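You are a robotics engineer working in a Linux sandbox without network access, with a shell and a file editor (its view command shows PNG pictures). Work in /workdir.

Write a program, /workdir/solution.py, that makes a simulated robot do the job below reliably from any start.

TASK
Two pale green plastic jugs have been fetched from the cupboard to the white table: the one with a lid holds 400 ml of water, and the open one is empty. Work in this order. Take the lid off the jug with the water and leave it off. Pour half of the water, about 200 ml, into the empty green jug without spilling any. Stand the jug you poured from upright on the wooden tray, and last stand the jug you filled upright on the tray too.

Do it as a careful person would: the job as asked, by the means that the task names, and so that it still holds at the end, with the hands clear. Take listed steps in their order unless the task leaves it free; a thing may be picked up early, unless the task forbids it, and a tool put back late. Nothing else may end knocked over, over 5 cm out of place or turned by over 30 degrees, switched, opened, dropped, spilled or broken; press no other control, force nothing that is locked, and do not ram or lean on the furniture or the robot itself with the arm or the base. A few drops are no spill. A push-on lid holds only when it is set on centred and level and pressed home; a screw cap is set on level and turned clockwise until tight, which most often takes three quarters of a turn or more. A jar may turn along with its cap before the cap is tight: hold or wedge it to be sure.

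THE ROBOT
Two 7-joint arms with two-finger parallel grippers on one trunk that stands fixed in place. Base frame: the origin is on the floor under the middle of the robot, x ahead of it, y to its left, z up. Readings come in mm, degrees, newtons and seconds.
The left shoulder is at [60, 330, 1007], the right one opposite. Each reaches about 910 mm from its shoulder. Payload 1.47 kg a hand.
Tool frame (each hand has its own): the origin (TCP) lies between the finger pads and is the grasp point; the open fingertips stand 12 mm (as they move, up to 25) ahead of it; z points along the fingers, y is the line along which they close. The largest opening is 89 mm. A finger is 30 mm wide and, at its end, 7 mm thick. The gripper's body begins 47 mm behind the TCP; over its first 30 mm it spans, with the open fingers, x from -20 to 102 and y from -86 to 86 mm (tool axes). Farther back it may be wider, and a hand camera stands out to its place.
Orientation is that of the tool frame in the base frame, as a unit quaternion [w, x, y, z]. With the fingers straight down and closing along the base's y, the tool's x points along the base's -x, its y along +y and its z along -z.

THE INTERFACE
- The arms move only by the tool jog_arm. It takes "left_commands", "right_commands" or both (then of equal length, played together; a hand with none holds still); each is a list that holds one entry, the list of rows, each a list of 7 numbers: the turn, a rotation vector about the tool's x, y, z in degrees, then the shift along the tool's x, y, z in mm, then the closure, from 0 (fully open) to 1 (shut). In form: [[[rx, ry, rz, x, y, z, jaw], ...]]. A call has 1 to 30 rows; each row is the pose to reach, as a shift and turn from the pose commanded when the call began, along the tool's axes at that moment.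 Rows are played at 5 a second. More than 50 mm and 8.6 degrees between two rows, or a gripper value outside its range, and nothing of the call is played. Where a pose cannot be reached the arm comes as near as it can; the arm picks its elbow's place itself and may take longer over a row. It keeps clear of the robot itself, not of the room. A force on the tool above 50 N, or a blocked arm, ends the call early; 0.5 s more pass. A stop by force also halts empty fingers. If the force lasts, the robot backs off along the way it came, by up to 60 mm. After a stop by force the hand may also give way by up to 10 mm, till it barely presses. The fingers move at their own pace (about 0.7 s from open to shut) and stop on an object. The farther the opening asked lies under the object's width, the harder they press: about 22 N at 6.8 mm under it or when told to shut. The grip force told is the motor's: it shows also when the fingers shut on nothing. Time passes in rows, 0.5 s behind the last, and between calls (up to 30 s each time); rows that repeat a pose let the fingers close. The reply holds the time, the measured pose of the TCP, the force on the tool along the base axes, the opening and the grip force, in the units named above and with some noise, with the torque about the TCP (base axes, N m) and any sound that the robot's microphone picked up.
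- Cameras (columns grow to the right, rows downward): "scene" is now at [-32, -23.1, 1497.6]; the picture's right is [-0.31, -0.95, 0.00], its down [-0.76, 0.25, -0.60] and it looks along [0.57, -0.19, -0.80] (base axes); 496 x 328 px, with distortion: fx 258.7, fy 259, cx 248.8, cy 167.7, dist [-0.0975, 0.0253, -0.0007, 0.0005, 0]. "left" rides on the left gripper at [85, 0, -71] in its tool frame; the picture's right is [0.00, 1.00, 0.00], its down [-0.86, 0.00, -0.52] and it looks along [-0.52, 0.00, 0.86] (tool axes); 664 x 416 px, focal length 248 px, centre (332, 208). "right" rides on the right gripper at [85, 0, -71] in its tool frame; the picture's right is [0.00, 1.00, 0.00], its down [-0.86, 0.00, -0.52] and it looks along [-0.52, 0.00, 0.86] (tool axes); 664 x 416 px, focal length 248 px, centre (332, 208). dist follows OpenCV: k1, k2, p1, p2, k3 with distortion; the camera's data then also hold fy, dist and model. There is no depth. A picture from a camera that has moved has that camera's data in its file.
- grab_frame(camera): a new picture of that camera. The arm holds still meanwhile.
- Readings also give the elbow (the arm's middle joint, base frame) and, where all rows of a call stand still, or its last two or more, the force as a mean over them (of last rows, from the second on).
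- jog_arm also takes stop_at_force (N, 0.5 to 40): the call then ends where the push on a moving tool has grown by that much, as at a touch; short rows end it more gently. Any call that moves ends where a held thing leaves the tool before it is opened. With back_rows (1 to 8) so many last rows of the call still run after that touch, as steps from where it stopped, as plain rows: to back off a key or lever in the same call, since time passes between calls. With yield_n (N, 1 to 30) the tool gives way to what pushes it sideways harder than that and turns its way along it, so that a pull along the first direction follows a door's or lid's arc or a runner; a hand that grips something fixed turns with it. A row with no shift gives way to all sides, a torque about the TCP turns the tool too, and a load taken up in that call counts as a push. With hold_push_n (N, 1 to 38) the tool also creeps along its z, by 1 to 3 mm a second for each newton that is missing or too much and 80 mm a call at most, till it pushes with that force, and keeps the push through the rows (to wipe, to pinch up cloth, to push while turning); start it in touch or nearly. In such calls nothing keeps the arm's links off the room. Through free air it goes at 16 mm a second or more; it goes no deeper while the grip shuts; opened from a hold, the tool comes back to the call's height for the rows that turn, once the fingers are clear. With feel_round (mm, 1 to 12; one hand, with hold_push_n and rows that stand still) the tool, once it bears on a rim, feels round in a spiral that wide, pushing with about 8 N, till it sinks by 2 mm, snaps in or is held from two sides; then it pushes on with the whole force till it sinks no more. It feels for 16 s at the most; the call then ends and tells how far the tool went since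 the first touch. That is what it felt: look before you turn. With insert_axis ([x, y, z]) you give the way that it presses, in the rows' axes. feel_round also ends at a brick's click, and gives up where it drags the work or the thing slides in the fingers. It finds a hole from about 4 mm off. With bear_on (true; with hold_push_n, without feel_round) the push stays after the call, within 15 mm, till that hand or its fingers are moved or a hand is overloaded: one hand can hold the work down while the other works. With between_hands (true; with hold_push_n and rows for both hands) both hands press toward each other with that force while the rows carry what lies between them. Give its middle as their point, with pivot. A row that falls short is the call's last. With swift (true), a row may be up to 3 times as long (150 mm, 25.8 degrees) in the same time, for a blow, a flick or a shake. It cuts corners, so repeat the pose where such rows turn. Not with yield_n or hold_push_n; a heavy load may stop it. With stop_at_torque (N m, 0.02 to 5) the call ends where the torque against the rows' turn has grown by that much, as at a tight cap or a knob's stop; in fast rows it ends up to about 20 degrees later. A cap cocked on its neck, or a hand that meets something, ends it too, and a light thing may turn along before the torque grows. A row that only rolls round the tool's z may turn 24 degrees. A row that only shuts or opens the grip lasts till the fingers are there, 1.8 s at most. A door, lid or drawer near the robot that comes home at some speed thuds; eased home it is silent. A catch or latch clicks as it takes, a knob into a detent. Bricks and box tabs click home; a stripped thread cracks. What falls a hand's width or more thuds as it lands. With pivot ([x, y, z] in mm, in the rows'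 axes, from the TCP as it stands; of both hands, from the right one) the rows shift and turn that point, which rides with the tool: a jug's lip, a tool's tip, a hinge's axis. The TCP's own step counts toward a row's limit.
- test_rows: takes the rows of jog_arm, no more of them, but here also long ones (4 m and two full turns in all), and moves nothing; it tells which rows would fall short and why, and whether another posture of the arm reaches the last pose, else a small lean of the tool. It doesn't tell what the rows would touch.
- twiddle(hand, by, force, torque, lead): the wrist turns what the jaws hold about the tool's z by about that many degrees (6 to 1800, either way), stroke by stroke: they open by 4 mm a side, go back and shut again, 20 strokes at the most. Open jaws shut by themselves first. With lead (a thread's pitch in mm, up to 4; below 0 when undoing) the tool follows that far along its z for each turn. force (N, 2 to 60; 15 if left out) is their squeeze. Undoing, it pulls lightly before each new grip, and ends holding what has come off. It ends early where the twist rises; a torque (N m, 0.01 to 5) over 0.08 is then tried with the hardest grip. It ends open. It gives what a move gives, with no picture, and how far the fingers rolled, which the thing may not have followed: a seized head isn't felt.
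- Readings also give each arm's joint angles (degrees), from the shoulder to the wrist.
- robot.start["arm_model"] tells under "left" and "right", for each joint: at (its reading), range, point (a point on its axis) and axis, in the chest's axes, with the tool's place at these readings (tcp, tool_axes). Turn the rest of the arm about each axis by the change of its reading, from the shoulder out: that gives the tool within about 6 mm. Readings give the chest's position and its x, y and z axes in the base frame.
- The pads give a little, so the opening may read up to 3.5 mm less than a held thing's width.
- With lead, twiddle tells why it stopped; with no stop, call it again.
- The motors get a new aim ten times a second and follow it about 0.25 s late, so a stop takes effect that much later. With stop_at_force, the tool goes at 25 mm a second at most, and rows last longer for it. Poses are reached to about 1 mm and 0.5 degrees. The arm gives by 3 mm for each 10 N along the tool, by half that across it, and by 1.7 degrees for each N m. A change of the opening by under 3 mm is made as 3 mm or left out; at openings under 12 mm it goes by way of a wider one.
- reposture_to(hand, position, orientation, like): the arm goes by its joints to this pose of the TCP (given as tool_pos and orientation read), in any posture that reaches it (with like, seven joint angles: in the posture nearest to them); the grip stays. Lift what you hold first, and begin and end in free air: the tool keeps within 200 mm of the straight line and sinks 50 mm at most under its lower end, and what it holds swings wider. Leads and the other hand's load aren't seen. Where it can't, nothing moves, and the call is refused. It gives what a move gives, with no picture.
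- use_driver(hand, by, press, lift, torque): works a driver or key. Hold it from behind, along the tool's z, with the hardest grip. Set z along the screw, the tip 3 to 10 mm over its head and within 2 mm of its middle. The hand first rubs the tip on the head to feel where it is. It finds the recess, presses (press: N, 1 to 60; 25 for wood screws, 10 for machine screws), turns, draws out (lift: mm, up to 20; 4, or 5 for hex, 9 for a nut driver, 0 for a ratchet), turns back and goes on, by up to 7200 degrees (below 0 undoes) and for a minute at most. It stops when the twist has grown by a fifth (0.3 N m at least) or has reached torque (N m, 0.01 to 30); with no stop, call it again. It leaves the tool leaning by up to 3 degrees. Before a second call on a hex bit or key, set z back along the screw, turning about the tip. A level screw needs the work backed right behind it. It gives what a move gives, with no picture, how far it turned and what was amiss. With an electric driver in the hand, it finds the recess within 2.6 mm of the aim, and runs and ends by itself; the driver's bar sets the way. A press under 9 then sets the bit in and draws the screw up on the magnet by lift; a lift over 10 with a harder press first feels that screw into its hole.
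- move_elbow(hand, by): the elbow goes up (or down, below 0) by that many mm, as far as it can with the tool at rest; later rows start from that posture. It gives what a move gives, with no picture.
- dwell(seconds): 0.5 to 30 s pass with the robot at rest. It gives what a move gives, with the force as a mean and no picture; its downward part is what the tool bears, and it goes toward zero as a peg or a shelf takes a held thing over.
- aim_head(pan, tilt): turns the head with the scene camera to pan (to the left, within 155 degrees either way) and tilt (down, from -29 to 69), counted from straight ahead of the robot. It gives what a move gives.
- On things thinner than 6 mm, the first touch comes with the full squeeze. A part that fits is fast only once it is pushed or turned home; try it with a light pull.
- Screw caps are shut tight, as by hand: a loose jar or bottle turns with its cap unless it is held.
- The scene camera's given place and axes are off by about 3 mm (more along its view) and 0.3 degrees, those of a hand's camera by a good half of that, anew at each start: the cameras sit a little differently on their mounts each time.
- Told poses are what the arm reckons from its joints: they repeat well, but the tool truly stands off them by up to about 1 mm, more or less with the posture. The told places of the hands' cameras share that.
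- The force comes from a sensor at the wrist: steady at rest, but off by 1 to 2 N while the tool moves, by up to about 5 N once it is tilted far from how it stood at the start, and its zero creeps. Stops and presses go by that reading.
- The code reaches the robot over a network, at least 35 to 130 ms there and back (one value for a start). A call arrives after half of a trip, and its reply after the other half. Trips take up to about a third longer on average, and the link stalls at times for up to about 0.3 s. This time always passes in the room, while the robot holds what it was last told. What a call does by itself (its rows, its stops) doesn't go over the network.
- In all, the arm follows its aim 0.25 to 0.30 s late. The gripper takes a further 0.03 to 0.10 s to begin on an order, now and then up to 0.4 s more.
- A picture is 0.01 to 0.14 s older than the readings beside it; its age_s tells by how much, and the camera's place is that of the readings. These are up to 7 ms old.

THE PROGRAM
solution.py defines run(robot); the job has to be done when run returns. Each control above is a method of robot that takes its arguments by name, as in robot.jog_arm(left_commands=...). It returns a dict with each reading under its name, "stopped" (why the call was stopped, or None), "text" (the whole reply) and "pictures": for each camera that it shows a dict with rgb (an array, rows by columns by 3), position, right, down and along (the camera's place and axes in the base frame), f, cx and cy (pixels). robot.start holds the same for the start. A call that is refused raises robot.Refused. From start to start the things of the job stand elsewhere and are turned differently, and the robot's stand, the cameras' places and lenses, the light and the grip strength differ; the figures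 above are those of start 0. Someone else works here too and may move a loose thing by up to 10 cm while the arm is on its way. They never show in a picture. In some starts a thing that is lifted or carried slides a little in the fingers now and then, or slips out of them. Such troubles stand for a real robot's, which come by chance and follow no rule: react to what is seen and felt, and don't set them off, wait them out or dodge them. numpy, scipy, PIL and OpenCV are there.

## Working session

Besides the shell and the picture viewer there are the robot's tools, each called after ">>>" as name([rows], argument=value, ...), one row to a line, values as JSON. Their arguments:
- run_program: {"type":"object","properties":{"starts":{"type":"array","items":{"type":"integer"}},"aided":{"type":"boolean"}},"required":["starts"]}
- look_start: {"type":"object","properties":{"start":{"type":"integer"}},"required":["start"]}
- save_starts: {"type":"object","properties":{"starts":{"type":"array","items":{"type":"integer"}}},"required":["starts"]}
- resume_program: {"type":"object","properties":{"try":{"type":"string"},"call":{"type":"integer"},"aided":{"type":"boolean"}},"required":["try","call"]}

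Start 0 reads:
clock: 0.0
left_tool_pos: [388.7, 46.7, 1093.9]
left_orientation: [0.0, 0.0, 1.0, 0.0]
left_contact_force: [0.0, 0.0, 0.0]
left_ft_torque: [0.0, 0.0, 0.0]
left_finger_gap: 88.8
left_gripper_force: 0.0
left_joint angles: [39.6, -8.5, 1.0, 105.3, 0.2, 83.2, -139.4]
left_elbow: [66.0, 324.1, 1305.0]
right_tool_pos: [310.8, -239.0, 1187.7]
right_orientation: [0.0, 0.0, 1.0, 0.0]
right_contact_force: [0.0, 0.0, 0.0]
right_ft_torque: [0.0, 0.0, 0.0]
right_finger_gap: 88.8
right_gripper_force: 0.1
right_joint angles: [65.6, -40.7, -23.6, 110.1, -15.9, 107.5, -137.6]
right_elbow: [14.8, -479.9, 1260.1]
chest position: [-0.0, 0.0, 1007.1]
chest axes: [[1.0, 0.0, 0.0], [0.0, 1.0, 0.0], [0.0, 0.0, 1.0]]
head pan, tilt: [-18.2, 53.4]
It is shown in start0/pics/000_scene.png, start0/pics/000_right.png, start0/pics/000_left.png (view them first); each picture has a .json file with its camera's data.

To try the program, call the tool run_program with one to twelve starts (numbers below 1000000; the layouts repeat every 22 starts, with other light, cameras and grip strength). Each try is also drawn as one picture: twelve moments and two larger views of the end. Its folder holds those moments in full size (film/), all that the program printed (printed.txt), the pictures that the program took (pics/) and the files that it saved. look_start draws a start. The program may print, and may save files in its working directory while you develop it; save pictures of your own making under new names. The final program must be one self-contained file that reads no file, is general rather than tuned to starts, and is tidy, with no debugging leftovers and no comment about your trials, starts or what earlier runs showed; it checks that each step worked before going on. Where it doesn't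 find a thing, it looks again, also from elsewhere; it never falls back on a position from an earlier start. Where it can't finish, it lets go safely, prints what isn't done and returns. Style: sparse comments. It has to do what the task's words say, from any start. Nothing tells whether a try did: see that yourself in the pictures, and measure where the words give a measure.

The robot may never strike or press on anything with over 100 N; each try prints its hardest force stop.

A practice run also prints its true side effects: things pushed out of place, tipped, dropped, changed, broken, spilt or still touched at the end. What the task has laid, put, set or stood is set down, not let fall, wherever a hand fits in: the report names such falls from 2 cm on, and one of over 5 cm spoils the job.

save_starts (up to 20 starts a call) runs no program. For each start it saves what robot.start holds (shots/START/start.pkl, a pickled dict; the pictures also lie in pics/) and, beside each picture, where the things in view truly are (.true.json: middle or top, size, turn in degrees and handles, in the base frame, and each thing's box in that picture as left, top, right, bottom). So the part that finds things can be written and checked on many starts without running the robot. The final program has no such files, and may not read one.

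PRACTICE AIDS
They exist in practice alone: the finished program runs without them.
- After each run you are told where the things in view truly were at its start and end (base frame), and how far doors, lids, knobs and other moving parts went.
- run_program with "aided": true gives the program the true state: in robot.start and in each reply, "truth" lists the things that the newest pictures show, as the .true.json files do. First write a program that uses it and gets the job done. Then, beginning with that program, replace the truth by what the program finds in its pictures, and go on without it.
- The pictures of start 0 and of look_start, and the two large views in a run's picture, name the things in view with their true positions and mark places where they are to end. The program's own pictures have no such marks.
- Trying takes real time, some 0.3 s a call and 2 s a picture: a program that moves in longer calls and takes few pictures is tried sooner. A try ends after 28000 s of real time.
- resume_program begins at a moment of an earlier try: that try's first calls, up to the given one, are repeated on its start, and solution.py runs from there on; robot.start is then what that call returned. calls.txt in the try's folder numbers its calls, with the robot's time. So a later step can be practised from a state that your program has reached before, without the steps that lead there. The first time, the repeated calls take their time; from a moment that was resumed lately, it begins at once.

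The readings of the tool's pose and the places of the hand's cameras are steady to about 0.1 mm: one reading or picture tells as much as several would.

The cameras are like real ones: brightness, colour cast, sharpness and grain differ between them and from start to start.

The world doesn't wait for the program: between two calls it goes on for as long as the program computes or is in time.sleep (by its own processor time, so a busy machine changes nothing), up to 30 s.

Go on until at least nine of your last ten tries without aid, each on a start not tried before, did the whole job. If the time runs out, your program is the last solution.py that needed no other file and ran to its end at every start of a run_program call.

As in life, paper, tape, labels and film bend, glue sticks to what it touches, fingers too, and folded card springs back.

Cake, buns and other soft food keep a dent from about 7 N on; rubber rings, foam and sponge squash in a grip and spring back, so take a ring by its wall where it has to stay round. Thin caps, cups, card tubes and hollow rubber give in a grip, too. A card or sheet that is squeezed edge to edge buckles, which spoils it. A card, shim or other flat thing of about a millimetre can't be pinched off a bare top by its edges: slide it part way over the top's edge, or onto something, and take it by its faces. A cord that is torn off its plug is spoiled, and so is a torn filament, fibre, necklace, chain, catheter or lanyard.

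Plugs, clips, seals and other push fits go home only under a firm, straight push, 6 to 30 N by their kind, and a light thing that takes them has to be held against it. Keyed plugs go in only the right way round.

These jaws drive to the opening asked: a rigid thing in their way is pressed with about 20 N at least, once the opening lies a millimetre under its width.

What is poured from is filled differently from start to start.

```bash
cd /workdir; ls -laR . | head -50; for f in start0/pics/*.json; do echo $f; cat $f; echo; done; nproc; free -g; python3 -c "import cv2, numpy, scipy; print(cv2.__version__, numpy.__version__, scipy.__version__)"
```

```text
.:
total 16
drwxr-xr-x  4 agent agent 4096 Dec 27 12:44 .
drwxr-xr-x 22 root  root  4096 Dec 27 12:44 ..
drwxr-xr-x  2 agent agent 4096 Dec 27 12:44 pics
drwxr-xr-x  3 agent agent 4096 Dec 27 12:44 start0

./pics:
total 8
drwxr-xr-x 2 agent agent 4096 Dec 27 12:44 .
drwxr-xr-x 4 agent agent 4096 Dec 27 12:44 ..

./start0:
total 12
drwxr-xr-x 3 agent agent 4096 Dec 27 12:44 .
drwxr-xr-x 4 agent agent 4096 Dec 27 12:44 ..
drwxr-xr-x 2 agent agent 4096 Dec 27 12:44 pics

./start0/pics:
total 872
drwxr-xr-x 2 agent agent   4096 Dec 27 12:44 .
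drwxr-xr-x 3 agent agent   4096 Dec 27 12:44 ..
-rw-r--r-- 1 agent agent    190 Jan  1  1970 000_left.json
-rw-r--r-- 1 agent agent 308919 Jan  1  1970 000_left.png
-rw-r--r-- 1 agent agent    192 Jan  1  1970 000_right.json
-rw-r--r-- 1 agent agent 352988 Jan  1  1970 000_right.png
-rw-r--r-- 1 agent agent    276 Jan  1  1970 000_scene.json
-rw-r--r-- 1 agent agent 204481 Jan  1  1970 000_scene.png
start0/pics/000_left.json
{"position": [303.8, 46.2, 1164.8], "right": [0.0001, 1.0, 0.0013], "down": [0.8566, -0.0008, 0.516], "along": [0.516, 0.0011, -0.8566], "f": 248.5, "cx": 332.0, "cy": 208.0, "age_s": 0.032}
start0/pics/000_right.json
{"position": [225.5, -238.9, 1259.0], "right": [0.001, 1.0, 0.0015], "down": [0.8561, -0.0017, 0.5169], "along": [0.5169, 0.0008, -0.8561], "f": 248.5, "cx": 332.0, "cy": 208.0, "age_s": 0.02}
start0/pics/000_scene.json
{"position": [-32.0, -23.1, 1497.6], "right": [-0.3129, -0.9498, 0.0], "down": [-0.7628, 0.2513, -0.5958], "along": [0.5659, -0.1864, -0.8032], "f": 258.7, "cx": 248.8, "cy": 167.7, "fy": 259.0, "dist": [-0.0975, 0.0253, -0.0007, 0.0005, 0], "model": "radial", "age_s": 0.025}
2
               total        used        free      shared  buff/cache   available
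Mem:               3           0           3           0           0           3
Swap:              0           0           0
4.12.0 2.3.5 1.16.1
```

View /workdir/start0/pics/000_scene.png

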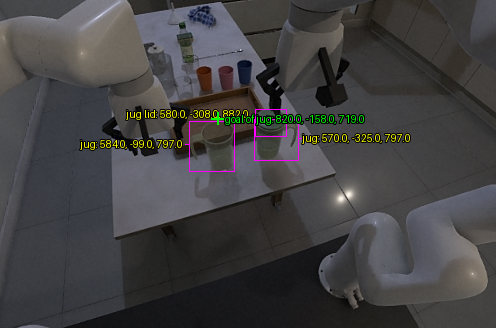

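View /workdir/start0/pics/000_right.png

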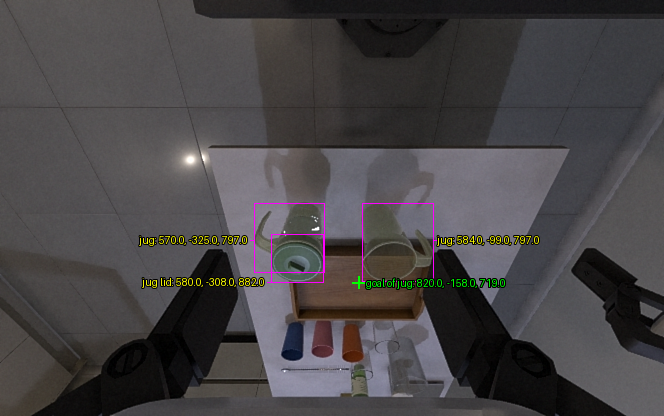

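View /workdir/start0/pics/000_left.png

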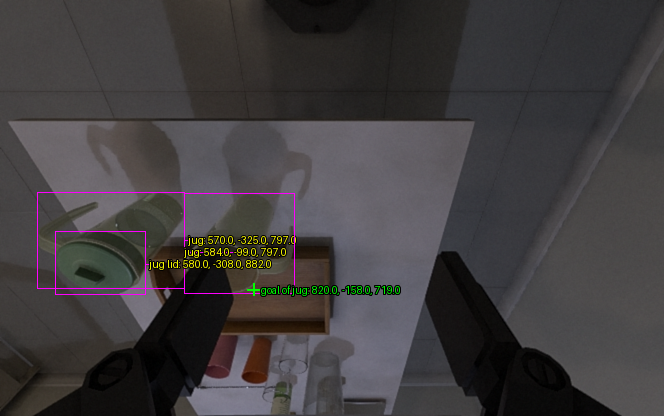

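>>> save_starts(starts=[0,1,2,3,4,5,6,7,8,9,10,11,12,13,14,15,16,17,18,19])

```text
shots/0: start.pkl, pics/000_scene.true.json, pics/000_right.true.json, pics/000_left.true.json
shots/1: start.pkl, pics/000_scene.true.json, pics/000_right.true.json, pics/000_left.true.json
shots/2: start.pkl, pics/000_scene.true.json, pics/000_right.true.json, pics/000_left.true.json
shots/3: start.pkl, pics/000_scene.true.json, pics/000_right.true.json, pics/000_left.true.json
shots/4: start.pkl, pics/000_scene.true.json, pics/000_right.true.json, pics/000_left.true.json
shots/5: start.pkl, pics/000_scene.true.json, pics/000_right.true.json, pics/000_left.true.json
shots/6: start.pkl, pics/000_scene.true.json, pics/000_right.true.json, pics/000_left.true.json
shots/7: start.pkl, pics/000_scene.true.json, pics/000_right.true.json, pics/000_left.true.json
shots/8: start.pkl, pics/000_scene.true.json, pics/000_right.true.json, pics/000_left.true.json
shots/9: start.pkl, pics/000_scene.true.json, pics/000_right.true.json, pics/000_left.true.json
shots/10: start.pkl, pics/000_scene.true.json, pics/000_right.true.json, pics/000_left.true.json
shots/11: start.pkl, pics/000_scene.true.json, pics/000_right.true.json, pics/000_left.true.json
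shots/12: start.pkl, pics/000_scene.true.json, pics/000_right.true.json, pics/000_left.true.json
shots/13: start.pkl, pics/000_scene.true.json, pics/000_right.true.json, pics/000_left.true.json
shots/14: start.pkl, pics/000_scene.true.json, pics/000_right.true.json, pics/000_left.true.json
shots/15: start.pkl, pics/000_scene.true.json, pics/000_right.true.json, pics/000_left.true.json
shots/16: start.pkl, pics/000_scene.true.json, pics/000_right.true.json, pics/000_left.true.json
shots/17: start.pkl, pics/000_scene.true.json, pics/000_right.true.json, pics/000_left.true.json
shots/18: start.pkl, pics/000_scene.true.json, pics/000_right.true.json, pics/000_left.true.json
shots/19: start.pkl, pics/000_scene.true.json, pics/000_right.true.json, pics/000_left.true.json
```

>>> save_starts(starts=[20,21,22,23,24,25])

```text
shots/20: start.pkl, pics/000_scene.true.json, pics/000_right.true.json, pics/000_left.true.json
shots/21: start.pkl, pics/000_scene.true.json, pics/000_right.true.json, pics/000_left.true.json
shots/22: start.pkl, pics/000_scene.true.json, pics/000_right.true.json, pics/000_left.true.json
shots/23: start.pkl, pics/000_scene.true.json, pics/000_right.true.json, pics/000_left.true.json
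shots/24: start.pkl, pics/000_scene.true.json, pics/000_right.true.json, pics/000_left.true.json
shots/25: start.pkl, pics/000_scene.true.json, pics/000_right.true.json, pics/000_left.true.json
```

```bash
cd /workdir; cat shots/0/pics/000_scene.true.json; echo; ls shots/0/pics; python3 -c "
import pickle
s=pickle.load(open('shots/0/start.pkl','rb'))
for k,v in s.items():
    if k=='pictures':
        for c,p in v.items(): print(c,{a:(b.shape if a=='rgb' else b) for a,b in p.items()})
    else: print(k,repr(v))
"
```

```text
{"time_s": 0.0, "things": [{"name": "jug", "centre": [570.0, -325.0, 797.0], "size": [106.0, 155.0, 173.0], "yaw": -30.0, "tilt": 0, "foot_top_z": [710.0, 883.0], "handles": [[534.0, -388.0, 821.0]], "box": [254, 119, 298, 160]}, {"name": "jug", "centre": [584.0, -99.0, 797.0], "size": [106.0, 155.0, 173.0], "yaw": 176.0, "tilt": 0, "foot_top_z": [710.0, 883.0], "handles": [[590.0, -26.0, 821.0]], "box": [189, 121, 234, 171]}, {"name": "tray", "top": [820.0, -158.0, 719.0], "size": [368.0, 248.0], "yaw": -90.0}, {"name": "jug lid", "centre": [580.0, -308.0, 882.0], "size": [105.0, 105.0, 52.0], "yaw": -30.0, "tilt": 0, "foot_top_z": [857.0, 908.0], "handles": [[580.0, -308.0, 902.0]], "box": [255, 109, 286, 136]}]}
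000_left.json
000_left.png
000_left.true.json
000_right.json
000_right.png
000_right.true.json
000_scene.json
000_scene.png
000_scene.true.json
stopped None
text 'clock: 0.0\nleft_tool_pos: [388.7, 46.7, 1093.9]\nleft_orientation: [0.0, 0.0, 1.0, 0.0]\nleft_contact_force: [0.0, 0.0, 0.0]\nleft_ft_torque: [0.0, 0.0, 0.0]\nleft_finger_gap: 88.8\nleft_gripper_force: 0.0\nleft_joint angles: [39.6, -8.5, 1.0, 105.3, 0.2, 83.2, -139.4]\nleft_elbow: [66.0, 324.1, 1305.0]\nright_tool_pos: [310.8, -239.0, 1187.7]\nright_orientation: [0.0, 0.0, 1.0, 0.0]\nright_contact_force: [0.0, 0.0, 0.0]\nright_ft_torque: [0.0, 0.0, 0.0]\nright_finger_gap: 88.8\nright_gripper_force: 0.1\nright_joint angles: [65.6, -40.7, -23.6, 110.1, -15.9, 107.5, -137.6]\nright_elbow: [14.8, -479.9, 1260.1]\nchest position: [-0.0, 0.0, 1007.1]\nchest axes: [[1.0, 0.0, 0.0], [0.0, 1.0, 0.0], [0.0, 0.0, 1.0]]\nhead pan, tilt: [-18.2, 53.4]'
clock 0.0
left_tool_pos [388.7, 46.7, 1093.9]
left_orientation [0.0, 0.0, 1.0, 0.0]
left_contact_force [0.0, 0.0, 0.0]
left_ft_torque [0.0, 0.0, 0.0]
left_finger_gap 88.8
left_gripper_force 0.0
left_joint angles [39.6, -8.5, 1.0, 105.3, 0.2, 83.2, -139.4]
left_elbow [66.0, 324.1, 1305.0]
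right_tool_pos [310.8, -239.0, 1187.7]
right_orientation [0.0, 0.0, 1.0, 0.0]
right_contact_force [0.0, 0.0, 0.0]
right_ft_torque [0.0, 0.0, 0.0]
right_finger_gap 88.8
right_gripper_force 0.1
right_joint angles [65.6, -40.7, -23.6, 110.1, -15.9, 107.5, -137.6]
right_elbow [14.8, -479.9, 1260.1]
chest position [-0.0, 0.0, 1007.1]
chest axes [[1.0, 0.0, 0.0], [0.0, 1.0, 0.0], [0.0, 0.0, 1.0]]
head pan, tilt [-18.2, 53.4]
scene {'position': array([ -32. ,  -23.1, 1497.6]), 'right': array([-0.3129, -0.9498,  0.    ]), 'down': array([-0.7628,  0.2513, -0.5958]), 'along': array([ 0.5659, -0.1864, -0.8032]), 'f': 258.7, 'cx': 248.8, 'cy': 167.7, 'fy': 259.0, 'dist': array([-0.0975,  0.0253, -0.0007,  0.0005,  0.    ]), 'model': 'radial', 'age_s': 0.025, 'rgb': (328, 496, 3)}
right {'position': array([ 225.5, -238.9, 1259. ]), 'right': array([0.001 , 1.    , 0.0015]), 'down': array([ 0.8561, -0.0017,  0.5169]), 'along': array([ 5.169e-01,  8.000e-04, -8.561e-01]), 'f': 248.5, 'cx': 332.0, 'cy': 208.0, 'age_s': 0.02, 'rgb': (416, 664, 3)}
left {'position': array([ 303.8,   46.2, 1164.8]), 'right': array([1.0e-04, 1.0e+00, 1.3e-03]), 'down': array([ 8.566e-01, -8.000e-04,  5.160e-01]), 'along': array([ 0.516 ,  0.0011, -0.8566]), 'f': 248.5, 'cx': 332.0, 'cy': 208.0, 'age_s': 0.032, 'rgb': (416, 664, 3)}
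arm_model {'left': {'at': [39.63, -8.46, 1.02, 105.31, 0.15, 83.19, -139.38], 'range': [[-175.0, 175.0], [-116.0, 118.0], [-175.0, 175.0], [-3.0, 181.0], [-175.0, 175.0], [-95.0, 178.0], [-175.0, 175.0]], 'point': [[60.0, 330.0, 0.0], [60.0, 330.0, 0.0], [26.8, 357.5, 289.8], [66.2, 323.7, 297.5], [331.2, 96.1, 333.7], [331.2, 96.1, 333.7], [388.8, 46.7, 236.6]], 'axis': [[0.0, 0.0, -1.0], [0.6378, 0.7702, 0.0], [0.1133, -0.0939, -0.9891], [0.6513, 0.7588, 0.0026], [-0.7536, 0.6464, 0.1192], [0.651, 0.759, 0.0], [0.0005, -0.0004, 1.0]], 'slides': [False, False, False, False, False, False, False], 'tcp': [388.8, 46.7, 86.8], 'tool_axes': [[-1.0, -0.0001, 0.0005], [-0.0001, 1.0, 0.0004], [-0.0005, 0.0004, -1.0]]}, 'right': {'at': [65.57, -40.72, -23.61, 110.09, -15.87, 107.47, -137.61], 'range': [[-175.0, 175.0], [-116.0, 118.0], [-175.0, 175.0], [-3.0, 181.0], [-175.0, 175.0], [-95.0, 178.0], [-175.0, 175.0]], 'point': [[60.0, -330.0, 0.0], [60.0, -330.0, 0.0], [-19.0, -504.0, 222.1], [15.2, -479.5, 253.5], [254.3, -290.3, 427.6], [254.3, -290.3, 427.6], [310.5, -239.0, 330.7]], 'axis': [[0.0, 0.0, 1.0], [-0.9105, 0.4136, 0.0], [-0.2698, -0.5939, 0.7579], [-0.7087, 0.6553, 0.2613], [0.7049, 0.6423, 0.3009], [-0.6737, 0.739, 0.0004], [0.0003, 0.0008, -1.0]], 'slides': [False, False, False, False, False, False, False], 'tcp': [310.6, -238.9, 180.9], 'tool_axes': [[-1.0, 0.0007, -0.0003], [0.0007, 1.0, 0.0008], [0.0003, 0.0008, -1.0]]}}
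```

```bash
cd /workdir; python3 -c "
import pickle,json
for i in range(26):
    s=pickle.load(open(f'shots/{i}/start.pkl','rb'))
    th={}
    for c in ['scene','left','right']:
        for t in json.load(open(f'shots/{i}/pics/000_{c}.true.json'))['things']:
            t.pop('box',None)
            th[json.dumps(t)]=t
    print(i,s['left_tool_pos'],s['right_tool_pos'],s['head pan, tilt'],s['chest position'],s['pictures']['scene']['position'], s['left_orientation'], s['right_orientation'])
    for t in th.values(): print('    ',*t.values())
"
python3 -c "
import pickle,cv2,numpy as np
for k in range(3):
  ims=[]
  for i in range(k*9,min(k*9+9,26)):
    s=pickle.load(open(f'shots/{i}/start.pkl','rb'))
    im=s['pictures']['scene']['rgb'].copy()
    im=cv2.resize(im,(600,400))
    cv2.putText(im,str(i),(5,25),0,0.8,(255,255,0),2)
    ims.append(im)
  while len(ims)<9: ims.append(ims[0]*0)
  cv2.imwrite(f'pics/m{k}.png',np.vstack([np.hstack(ims[j*3:j*3+3]) for j in range(3)])[...,::-1])
"
```

```text
0 [388.7, 46.7, 1093.9] [310.8, -239.0, 1187.7] [-18.2, 53.4] [-0.0, 0.0, 1007.1] [ -32.   -23.1 1497.6] [0.0, 0.0, 1.0, 0.0] [0.0, 0.0, 1.0, 0.0]
     jug [570.0, -325.0, 797.0] [106.0, 155.0, 173.0] -30.0 0 [710.0, 883.0] [[534.0, -388.0, 821.0]]
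     jug [584.0, -99.0, 797.0] [106.0, 155.0, 173.0] 176.0 0 [710.0, 883.0] [[590.0, -26.0, 821.0]]
     tray [820.0, -158.0, 719.0] [368.0, 248.0] -90.0
     jug lid [580.0, -308.0, 882.0] [105.0, 105.0, 52.0] -30.0 0 [857.0, 908.0] [[580.0, -308.0, 902.0]]
1 [384.5, 73.4, 1181.4] [336.0, -200.7, 1170.2] [-18.0, 45.5] [0.1, -0.0, 1007.1] [ -25.1  -24.9 1508.3] [-0.001, 0.0, 1.0, 0.0] [0.0, 0.0, 1.0, 0.0]
     jug [494.0, -165.0, 797.0] [106.0, 155.0, 173.0] -161.0 0 [710.0, 883.0] [[470.0, -96.0, 821.0]]
     jug [465.0, 17.0, 797.0] [106.0, 155.0, 173.0] -110.0 0 [710.0, 883.0] [[396.0, 42.0, 821.0]]
     tray [770.0, -18.0, 719.0] [368.0, 248.0] -90.0
     jug lid [500.0, -183.0, 882.0] [105.0, 105.0, 52.0] -161.0 0 [857.0, 908.0] [[500.0, -183.0, 902.0]]
2 [361.8, 150.3, 1149.6] [340.4, -193.7, 1223.9] [-12.1, 45.8] [0.2, -0.1, 1007.1] [ -23.1  -16.9 1507.9] [0.0, 0.0, 1.0, 0.0] [-0.001, -0.001, 1.0, 0.0]
     jug [468.0, -125.0, 797.0] [106.0, 155.0, 173.0] -19.0 0 [710.0, 883.0] [[444.0, -194.0, 821.0]]
     jug [563.0, 72.0, 797.0] [106.0, 155.0, 173.0] 16.0 0 [710.0, 883.0] [[583.0, 2.0, 821.0]]
     tray [820.0, 23.0, 719.0] [368.0, 248.0] -90.0
     jug lid [474.0, -107.0, 882.0] [105.0, 105.0, 52.0] -19.0 0 [857.0, 908.0] [[474.0, -107.0, 902.0]]
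3 [317.0, 47.1, 1176.6] [309.9, -239.4, 1150.0] [-16.6, 47.7] [-0.0, 0.0, 1007.1] [ -26.2  -22.6 1505.2] [0.0, 0.0, 1.0, 0.0] [0.0, 0.0, 1.0, 0.0]
     jug [475.0, -247.0, 797.0] [106.0, 155.0, 173.0] -143.0 0 [710.0, 883.0] [[432.0, -189.0, 821.0]]
     jug [544.0, 23.0, 797.0] [106.0, 155.0, 173.0] 78.0 0 [710.0, 883.0] [[615.0, 8.0, 821.0]]
     tray [820.0, -104.0, 719.0] [368.0, 248.0] -90.0
     jug lid [487.0, -262.0, 882.0] [105.0, 105.0, 52.0] -143.0 0 [857.0, 908.0] [[487.0, -262.0, 902.0]]
4 [318.8, 36.7, 1161.0] [347.5, -305.9, 1153.4] [-14.7, 52.8] [-0.0, 0.1, 1007.1] [ -29.5  -19.  1497.6] [0.0, 0.0, 1.0, 0.0] [0.0, 0.0, 1.0, 0.0]
     jug [410.0, -217.0, 797.0] [106.0, 155.0, 173.0] 85.0 0 [710.0, 883.0] [[483.0, -224.0, 821.0]]
     jug [420.0, 29.0, 797.0] [106.0, 155.0, 173.0] 74.0 0 [710.0, 883.0] [[489.0, 9.0, 821.0]]
     tray [676.0, -30.0, 719.0] [368.0, 248.0] -90.0
     jug lid [391.0, -215.0, 882.0] [105.0, 105.0, 52.0] 85.0 0 [857.0, 908.0] [[391.0, -215.0, 902.0]]
5 [458.8, 65.7, 1185.8] [312.0, -236.4, 1155.6] [9.5, 61.4] [-0.1, -0.1, 1007.0] [ -37.8   10.7 1488. ] [0.001, 0.0, 1.0, 0.001] [-0.001, 0.0, 1.0, 0.0]
     jug [502.0, -187.0, 797.0] [106.0, 155.0, 173.0] -142.0 0 [710.0, 883.0] [[458.0, -129.0, 821.0]]
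     jug [509.0, 11.0, 797.0] [106.0, 155.0, 173.0] 114.0 0 [710.0, 883.0] [[575.0, 40.0, 821.0]]
     tray [827.0, -30.0, 719.0] [368.0, 248.0] -90.0
     jug lid [514.0, -202.0, 882.0] [105.0, 105.0, 52.0] -142.0 0 [857.0, 908.0] [[514.0, -202.0, 902.0]]
6 [382.0, 86.8, 1196.8] [350.5, -174.5, 1182.5] [1.6, 60.3] [-0.1, -0.0, 1007.1] [ -35.8    1.8 1489.2] [0.0, 0.0, 1.0, 0.001] [0.001, 0.001, 1.0, 0.001]
     jug [409.0, -123.0, 797.0] [106.0, 155.0, 173.0] 14.0 0 [710.0, 883.0] [[426.0, -193.0, 821.0]]
     jug [579.0, -1.0, 797.0] [106.0, 155.0, 173.0] 5.0 0 [710.0, 883.0] [[586.0, -74.0, 821.0]]
     tray [817.0, -30.0, 719.0] [368.0, 248.0] -90.0
     jug lid [404.0, -104.0, 882.0] [105.0, 105.0, 52.0] 14.0 0 [857.0, 908.0] [[404.0, -104.0, 902.0]]
7 [318.5, 36.4, 1141.6] [380.0, -265.8, 1115.1] [-6.1, 57.8] [0.1, 0.0, 1007.1] [ -33.4   -7.3 1492.1] [0.0, 0.0, 1.0, 0.0] [0.001, 0.002, 1.0, 0.001]
     jug [510.0, -275.0, 797.0] [106.0, 155.0, 173.0] 6.0 0 [710.0, 883.0] [[517.0, -348.0, 821.0]]
     jug [513.0, -2.0, 797.0] [106.0, 155.0, 173.0] -144.0 0 [710.0, 883.0] [[471.0, 56.0, 821.0]]
     tray [770.0, -117.0, 719.0] [368.0, 248.0] -90.0
     jug lid [508.0, -256.0, 882.0] [105.0, 105.0, 52.0] 6.0 0 [857.0, 908.0] [[508.0, -256.0, 902.0]]
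8 [317.5, 43.1, 1183.6] [359.5, -291.2, 1124.6] [-7.2, 46.6] [0.1, -0.1, 1006.9] [ -22.6  -10.  1506.8] [0.0, 0.0, 1.0, 0.0] [0.0, 0.0, 1.0, 0.0]
     jug [445.0, -233.0, 797.0] [106.0, 155.0, 173.0] 171.0 0 [710.0, 883.0] [[456.0, -161.0, 821.0]]
     jug [468.0, 28.0, 797.0] [106.0, 155.0, 173.0] 120.0 0 [710.0, 883.0] [[530.0, 64.0, 821.0]]
     tray [770.0, -55.0, 719.0] [368.0, 248.0] -90.0
     jug lid [442.0, -252.0, 882.0] [105.0, 105.0, 52.0] 171.0 0 [857.0, 908.0] [[442.0, -252.0, 902.0]]
9 [390.6, 17.5, 1178.8] [303.0, -248.4, 1213.9] [-0.5, 51.0] [0.0, 0.1, 1007.0] [-2.5900e+01 -7.0000e-01  1.5009e+03] [-0.001, 0.0, 1.0, 0.001] [0.0, 0.0, 1.0, 0.0]
     jug [520.0, -277.0, 797.0] [106.0, 155.0, 173.0] -30.0 0 [710.0, 883.0] [[484.0, -340.0, 821.0]]
     jug [509.0, -83.0, 797.0] [106.0, 155.0, 173.0] 170.0 0 [710.0, 883.0] [[522.0, -11.0, 821.0]]
     tray [763.0, -95.0, 719.0] [368.0, 248.0] -89.0
     jug lid [530.0, -260.0, 882.0] [105.0, 105.0, 52.0] -30.0 0 [857.0, 908.0] [[530.0, -260.0, 902.0]]
10 [390.7, -28.7, 1094.0] [348.3, -464.6, 1140.8] [-40.4, 52.6] [0.0, -0.1, 1007.1] [ -45.3  -48.3 1498.7] [0.0, 0.0, 1.0, 0.0] [0.0, 0.0, 1.0, 0.0]
     jug [520.0, -384.0, 797.0] [106.0, 155.0, 173.0] -30.0 0 [710.0, 883.0] [[484.0, -447.0, 821.0]]
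     jug [524.0, -195.0, 797.0] [106.0, 155.0, 173.0] -2.0 0 [710.0, 883.0] [[522.0, -267.0, 821.0]]
     tray [770.0, -217.0, 719.0] [368.0, 248.0] -90.0
     jug lid [530.0, -367.0, 882.0] [105.0, 105.0, 52.0] -30.0 0 [857.0, 908.0] [[530.0, -367.0, 902.0]]
11 [384.3, 76.8, 1122.9] [316.7, -230.4, 1209.0] [-2.5, 56.8] [-0.1, 0.1, 1007.1] [ -31.9   -3.1 1493.3] [0.0, 0.002, 1.0, 0.0] [0.0, 0.0, 1.0, 0.0]
     jug [478.0, -264.0, 797.0] [106.0, 155.0, 173.0] -21.0 0 [710.0, 883.0] [[452.0, -332.0, 821.0]]
     jug [521.0, -31.0, 797.0] [106.0, 155.0, 173.0] 131.0 0 [710.0, 883.0] [[576.0, 16.0, 821.0]]
     tray [770.0, -83.0, 719.0] [368.0, 248.0] -90.0
     jug lid [485.0, -246.0, 882.0] [105.0, 105.0, 52.0] -21.0 0 [857.0, 908.0] [[485.0, -246.0, 902.0]]
12 [372.2, 121.2, 1146.7] [356.3, -162.4, 1153.1] [4.0, 43.4] [-0.1, 0.1, 1006.9] [ -19.6    5.8 1511.4] [0.0, 0.001, 1.0, 0.0] [-0.001, 0.0, 1.0, -0.001]
     jug [513.0, -226.0, 797.0] [106.0, 155.0, 173.0] -176.0 0 [710.0, 883.0] [[508.0, -153.0, 821.0]]
     jug [492.0, 153.0, 797.0] [106.0, 155.0, 173.0] -77.0 0 [710.0, 883.0] [[421.0, 136.0, 821.0]]
     tray [742.0, 20.0, 719.0] [368.0, 248.0] -90.0
     jug lid [514.0, -245.0, 882.0] [105.0, 105.0, 52.0] -176.0 0 [857.0, 908.0] [[514.0, -245.0, 902.0]]
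13 [391.8, 0.3, 1178.6] [363.4, -354.8, 1141.2] [-36.5, 42.1] [0.2, -0.1, 1007.1] [ -34.8  -49.6 1513.2] [-0.001, -0.001, 1.0, 0.0] [0.002, 0.0, 1.0, 0.001]
     jug [520.0, -343.0, 797.0] [106.0, 155.0, 173.0] -30.0 0 [710.0, 883.0] [[484.0, -406.0, 821.0]]
     jug [515.0, -94.0, 797.0] [106.0, 155.0, 173.0] 47.0 0 [710.0, 883.0] [[569.0, -143.0, 821.0]]
     tray [770.0, -176.0, 719.0] [368.0, 248.0] -90.0
     jug lid [530.0, -326.0, 882.0] [105.0, 105.0, 52.0] -30.0 0 [857.0, 908.0] [[530.0, -326.0, 902.0]]
14 [388.2, 49.2, 1093.9] [337.5, -198.6, 1125.1] [-15.6, 46.1] [0.1, -0.1, 1007.0] [ -24.5  -21.6 1507.5] [0.0, -0.001, 1.0, 0.0] [0.0, 0.001, 1.0, 0.0]
     jug [478.0, -212.0, 797.0] [106.0, 155.0, 173.0] 36.0 0 [710.0, 883.0] [[521.0, -271.0, 821.0]]
     jug [465.0, 11.0, 797.0] [106.0, 155.0, 173.0] 106.0 0 [710.0, 883.0] [[534.0, 32.0, 821.0]]
     tray [739.0, 20.0, 719.0] [368.0, 248.0] -90.0
     jug lid [467.0, -196.0, 882.0] [105.0, 105.0, 52.0] 36.0 0 [857.0, 908.0] [[467.0, -196.0, 902.0]]
15 [391.6, -1.3, 1119.8] [290.3, -262.7, 1182.6] [-27.8, 56.4] [-0.1, -0.1, 1007.1] [ -39.6  -32.9 1493.9] [0.0, 0.0, 1.0, 0.0] [0.0, 0.0, 1.0, 0.0]
     jug [520.0, -331.0, 797.0] [106.0, 155.0, 173.0] -30.0 0 [710.0, 883.0] [[484.0, -394.0, 821.0]]
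     jug [520.0, -70.0, 797.0] [106.0, 155.0, 173.0] 19.0 0 [710.0, 883.0] [[544.0, -139.0, 821.0]]
     tray [770.0, -164.0, 719.0] [368.0, 248.0] -90.0
     jug lid [530.0, -314.0, 882.0] [105.0, 105.0, 52.0] -30.0 0 [857.0, 908.0] [[530.0, -314.0, 902.0]]
16 [380.6, 92.7, 1211.8] [339.6, -194.6, 1122.9] [-20.2, 48.3] [0.0, -0.1, 1007.0] [ -28.3  -27.1 1504.4] [0.0, 0.0, 1.0, 0.0] [0.0, 0.0, 1.0, 0.001]
     jug [540.0, -248.0, 797.0] [106.0, 155.0, 173.0] 131.0 0 [710.0, 883.0] [[594.0, -200.0, 821.0]]
     jug [573.0, 32.0, 797.0] [106.0, 155.0, 173.0] -91.0 0 [710.0, 883.0] [[500.0, 33.0, 821.0]]
     tray [820.0, -76.0, 719.0] [368.0, 248.0] -90.0
     jug lid [525.0, -261.0, 882.0] [105.0, 105.0, 52.0] 131.0 0 [857.0, 908.0] [[525.0, -261.0, 902.0]]
17 [390.9, 22.6, 1165.0] [430.3, -501.4, 1195.5] [-27.6, 47.3] [-0.1, -0.0, 1007.0] [ -31.7  -36.8 1505.9] [0.0, 0.0, 1.0, 0.0] [-0.001, 0.003, 1.0, 0.002]
     jug [457.0, -271.0, 797.0] [106.0, 155.0, 173.0] 170.0 0 [710.0, 883.0] [[469.0, -199.0, 821.0]]
     jug [472.0, -84.0, 797.0] [106.0, 155.0, 173.0] 115.0 0 [710.0, 883.0] [[537.0, -53.0, 821.0]]
     tray [770.0, -155.0, 719.0] [368.0, 248.0] -90.0
     jug lid [454.0, -290.0, 882.0] [105.0, 105.0, 52.0] 170.0 0 [857.0, 908.0] [[454.0, -290.0, 902.0]]
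18 [319.5, 26.4, 1175.0] [433.6, -469.9, 1125.1] [-25.7, 51.6] [-0.1, 0.1, 1007.0] [ -34.   -32.8 1500. ] [0.001, 0.0, 1.0, 0.0] [-0.001, 0.001, 1.0, 0.001]
     jug [520.0, -341.0, 797.0] [106.0, 155.0, 173.0] -30.0 0 [710.0, 883.0] [[484.0, -404.0, 821.0]]
     jug [530.0, -94.0, 797.0] [106.0, 155.0, 173.0] -9.0 0 [710.0, 883.0] [[519.0, -166.0, 821.0]]
     tray [770.0, -174.0, 719.0] [368.0, 248.0] -90.0
     jug lid [530.0, -324.0, 882.0] [105.0, 105.0, 52.0] -30.0 0 [857.0, 908.0] [[530.0, -324.0, 902.0]]
19 [383.3, 80.7, 1202.1] [357.3, -294.1, 1137.2] [5.3, 49.3] [-0.0, 0.0, 1006.8] [ -24.7    7.2 1503.1] [0.0, 0.0, 1.0, 0.0] [0.0, 0.0, 1.0, 0.0]
     jug [499.0, -229.0, 797.0] [106.0, 155.0, 173.0] -12.0 0 [710.0, 883.0] [[484.0, -300.0, 821.0]]
     jug [513.0, 15.0, 797.0] [106.0, 155.0, 173.0] 180.0 0 [710.0, 883.0] [[513.0, 88.0, 821.0]]
     tray [770.0, -75.0, 719.0] [368.0, 248.0] -90.0
     jug lid [503.0, -210.0, 882.0] [105.0, 105.0, 52.0] -12.0 0 [857.0, 908.0] [[503.0, -210.0, 902.0]]
20 [384.7, 71.6, 1125.8] [297.5, -254.9, 1180.6] [-15.7, 50.5] [0.2, -0.1, 1006.9] [ -28.3  -20.6 1501.4] [0.0, 0.0, 1.0, 0.0] [-0.001, 0.0, 1.0, 0.0]
     jug [515.0, -268.0, 797.0] [106.0, 155.0, 173.0] -60.0 0 [710.0, 883.0] [[452.0, -303.0, 821.0]]
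     jug [549.0, 4.0, 797.0] [106.0, 155.0, 173.0] 55.0 0 [710.0, 883.0] [[608.0, -38.0, 821.0]]
     tray [820.0, -119.0, 719.0] [368.0, 248.0] -90.0
     jug lid [532.0, -258.0, 882.0] [105.0, 105.0, 52.0] -60.0 0 [857.0, 908.0] [[532.0, -258.0, 902.0]]
21 [388.2, 50.1, 1094.3] [317.8, -229.1, 1164.5] [-3.5, 49.1] [-0.0, 0.2, 1007.0] [ -24.3   -4.8 1503.4] [0.0, 0.0, 1.0, 0.0] [0.0, 0.0, 1.0, 0.0]
     jug [426.0, -287.0, 797.0] [106.0, 155.0, 173.0] -36.0 0 [710.0, 883.0] [[383.0, -346.0, 821.0]]
     jug [423.0, 69.0, 797.0] [106.0, 155.0, 173.0] -75.0 0 [710.0, 883.0] [[353.0, 51.0, 821.0]]
     tray [678.0, -30.0, 719.0] [368.0, 248.0] -90.0
     jug lid [437.0, -271.0, 882.0] [105.0, 105.0, 52.0] -36.0 0 [857.0, 908.0] [[437.0, -271.0, 902.0]]
22 [318.0, 38.4, 1141.4] [318.6, -335.5, 1155.7] [-25.3, 51.7] [0.1, -0.0, 1007.1] [ -33.8  -32.2 1499.8] [0.0, 0.0, 1.0, 0.0] [0.001, 0.0, 1.0, 0.0]
     jug [570.0, -325.0, 797.0] [106.0, 155.0, 173.0] -30.0 0 [710.0, 883.0] [[534.0, -388.0, 821.0]]
     jug [584.0, -99.0, 797.0] [106.0, 155.0, 173.0] 176.0 0 [710.0, 883.0] [[590.0, -26.0, 821.0]]
     tray [820.0, -158.0, 719.0] [368.0, 248.0] -90.0
     jug lid [580.0, -308.0, 882.0] [105.0, 105.0, 52.0] -30.0 0 [857.0, 908.0] [[580.0, -308.0, 902.0]]
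23 [382.9, 81.6, 1142.7] [343.0, -188.2, 1220.8] [-17.4, 48.3] [-0.0, 0.0, 1007.0] [ -27.   -23.5 1504.5] [0.0, 0.0, 1.0, 0.001] [-0.001, -0.002, 1.0, 0.001]
     jug [494.0, -165.0, 797.0] [106.0, 155.0, 173.0] -161.0 0 [710.0, 883.0] [[470.0, -96.0, 821.0]]
     jug [465.0, 17.0, 797.0] [106.0, 155.0, 173.0] -110.0 0 [710.0, 883.0] [[396.0, 42.0, 821.0]]
     tray [770.0, -18.0, 719.0] [368.0, 248.0] -90.0
     jug lid [500.0, -183.0, 882.0] [105.0, 105.0, 52.0] -161.0 0 [857.0, 908.0] [[500.0, -183.0, 902.0]]
24 [353.1, 168.6, 1207.7] [354.2, -167.1, 1114.6] [2.9, 54.5] [-0.1, 0.0, 1007.1] [ -29.5    3.7 1496.2] [0.0, 0.0, 1.0, 0.0] [0.0, 0.0, 1.0, 0.0]
     jug [468.0, -125.0, 797.0] [106.0, 155.0, 173.0] -19.0 0 [710.0, 883.0] [[444.0, -194.0, 821.0]]
     jug [563.0, 72.0, 797.0] [106.0, 155.0, 173.0] 16.0 0 [710.0, 883.0] [[583.0, 2.0, 821.0]]
     tray [820.0, 23.0, 719.0] [368.0, 248.0] -90.0
     jug lid [474.0, -107.0, 882.0] [105.0, 105.0, 52.0] -19.0 0 [857.0, 908.0] [[474.0, -107.0, 902.0]]
25 [389.9, 35.4, 1094.3] [316.9, -230.0, 1173.7] [-7.8, 59.6] [-0.1, 0.2, 1006.9] [ -35.6   -9.1 1490. ] [0.0, 0.0, 1.0, 0.0] [0.0, 0.0, 1.0, 0.001]
     jug [475.0, -246.0, 797.0] [106.0, 155.0, 173.0] -143.0 0 [710.0, 883.0] [[432.0, -188.0, 821.0]]
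     jug [544.0, 23.0, 797.0] [106.0, 155.0, 173.0] 78.0 0 [710.0, 883.0] [[615.0, 8.0, 821.0]]
     tray [820.0, -104.0, 719.0] [368.0, 248.0] -90.0
     jug lid [487.0, -262.0, 882.0] [105.0, 105.0, 52.0] -143.0 0 [857.0, 908.0] [[487.0, -262.0, 902.0]]
```

View /workdir/pics/m0.png

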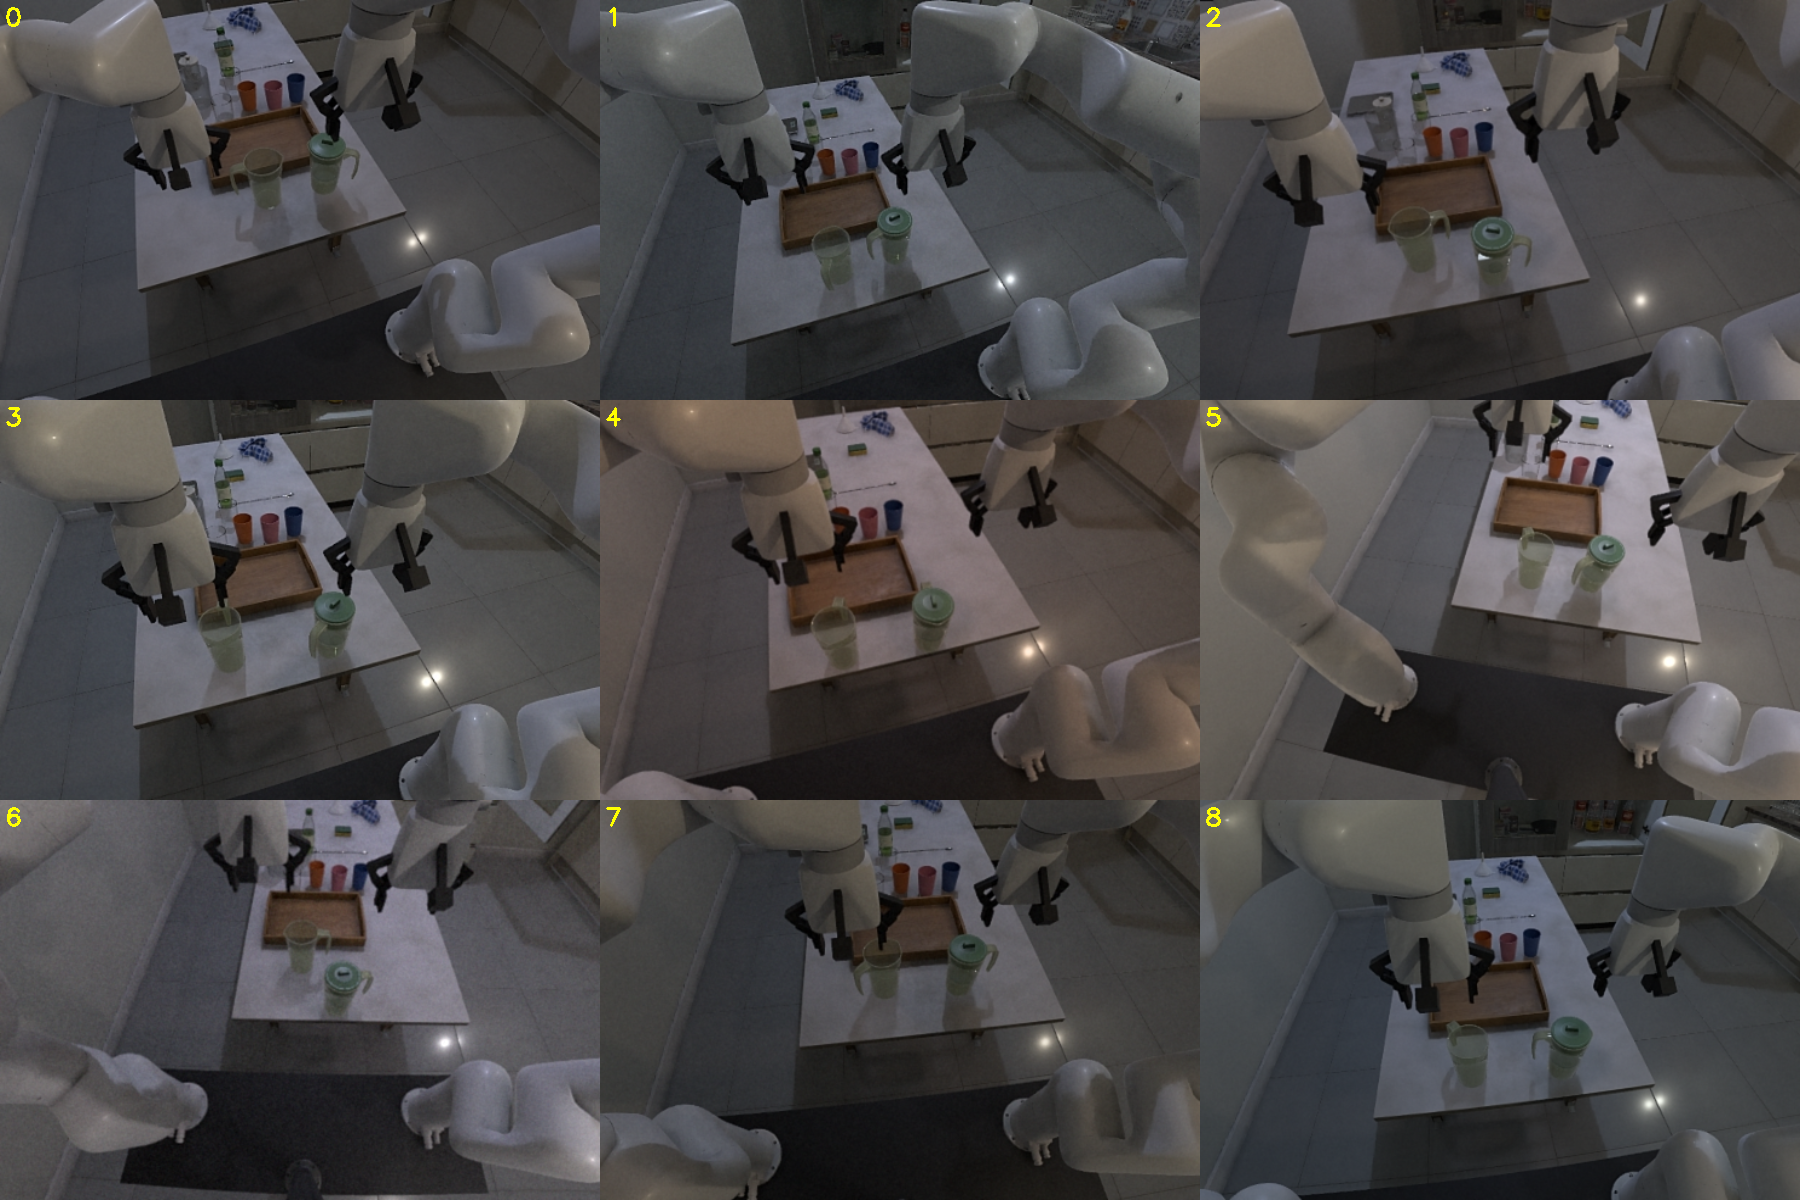

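View /workdir/pics/m1.png

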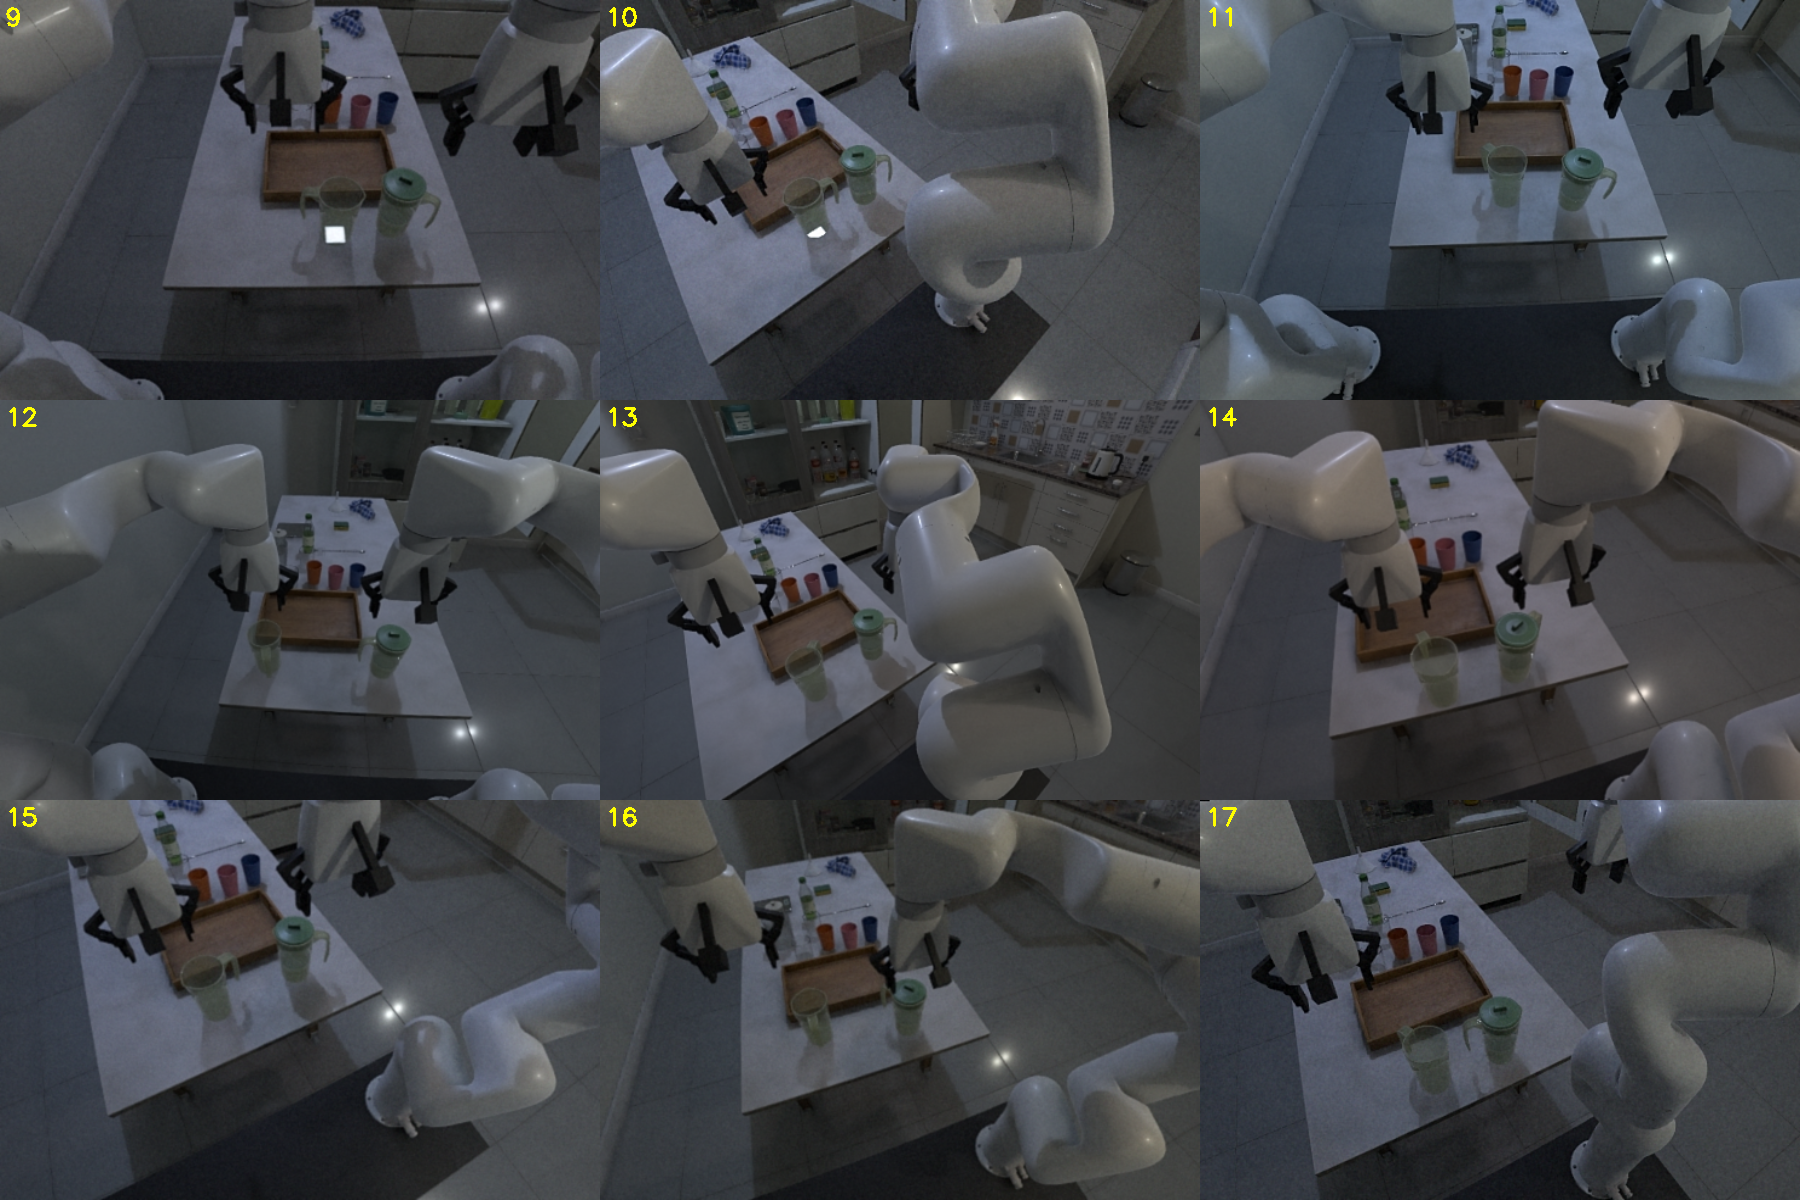

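```bash
cd /workdir; python3 -c "
import pickle,cv2,numpy as np,json
ims=[]
for i in [0,1,2,3,4,7,8,9,11,14,16,21]:
    s=pickle.load(open(f'shots/{i}/start.pkl','rb'))
    t=json.load(open(f'shots/{i}/pics/000_right.true.json'))['things']
    b=[x['box'] for x in t if x['name']=='jug'][0]
    im=s['pictures']['right']['rgb']
    cx,cy=(b[0]+b[2])//2,(b[1]+b[3])//2
    c=im[max(cy-60,0):cy+60,max(cx-60,0):cx+60]
    c=cv2.resize(c,(420,420),interpolation=cv2.INTER_CUBIC)
    c=np.clip(c*1.7,0,255).astype(np.uint8)
    ims.append(c)
cv2.imwrite('pics/z.png',np.vstack([np.hstack(ims[j*4:j*4+4]) for j in range(3)])[...,::-1])
"
```

```text
(no output)
```

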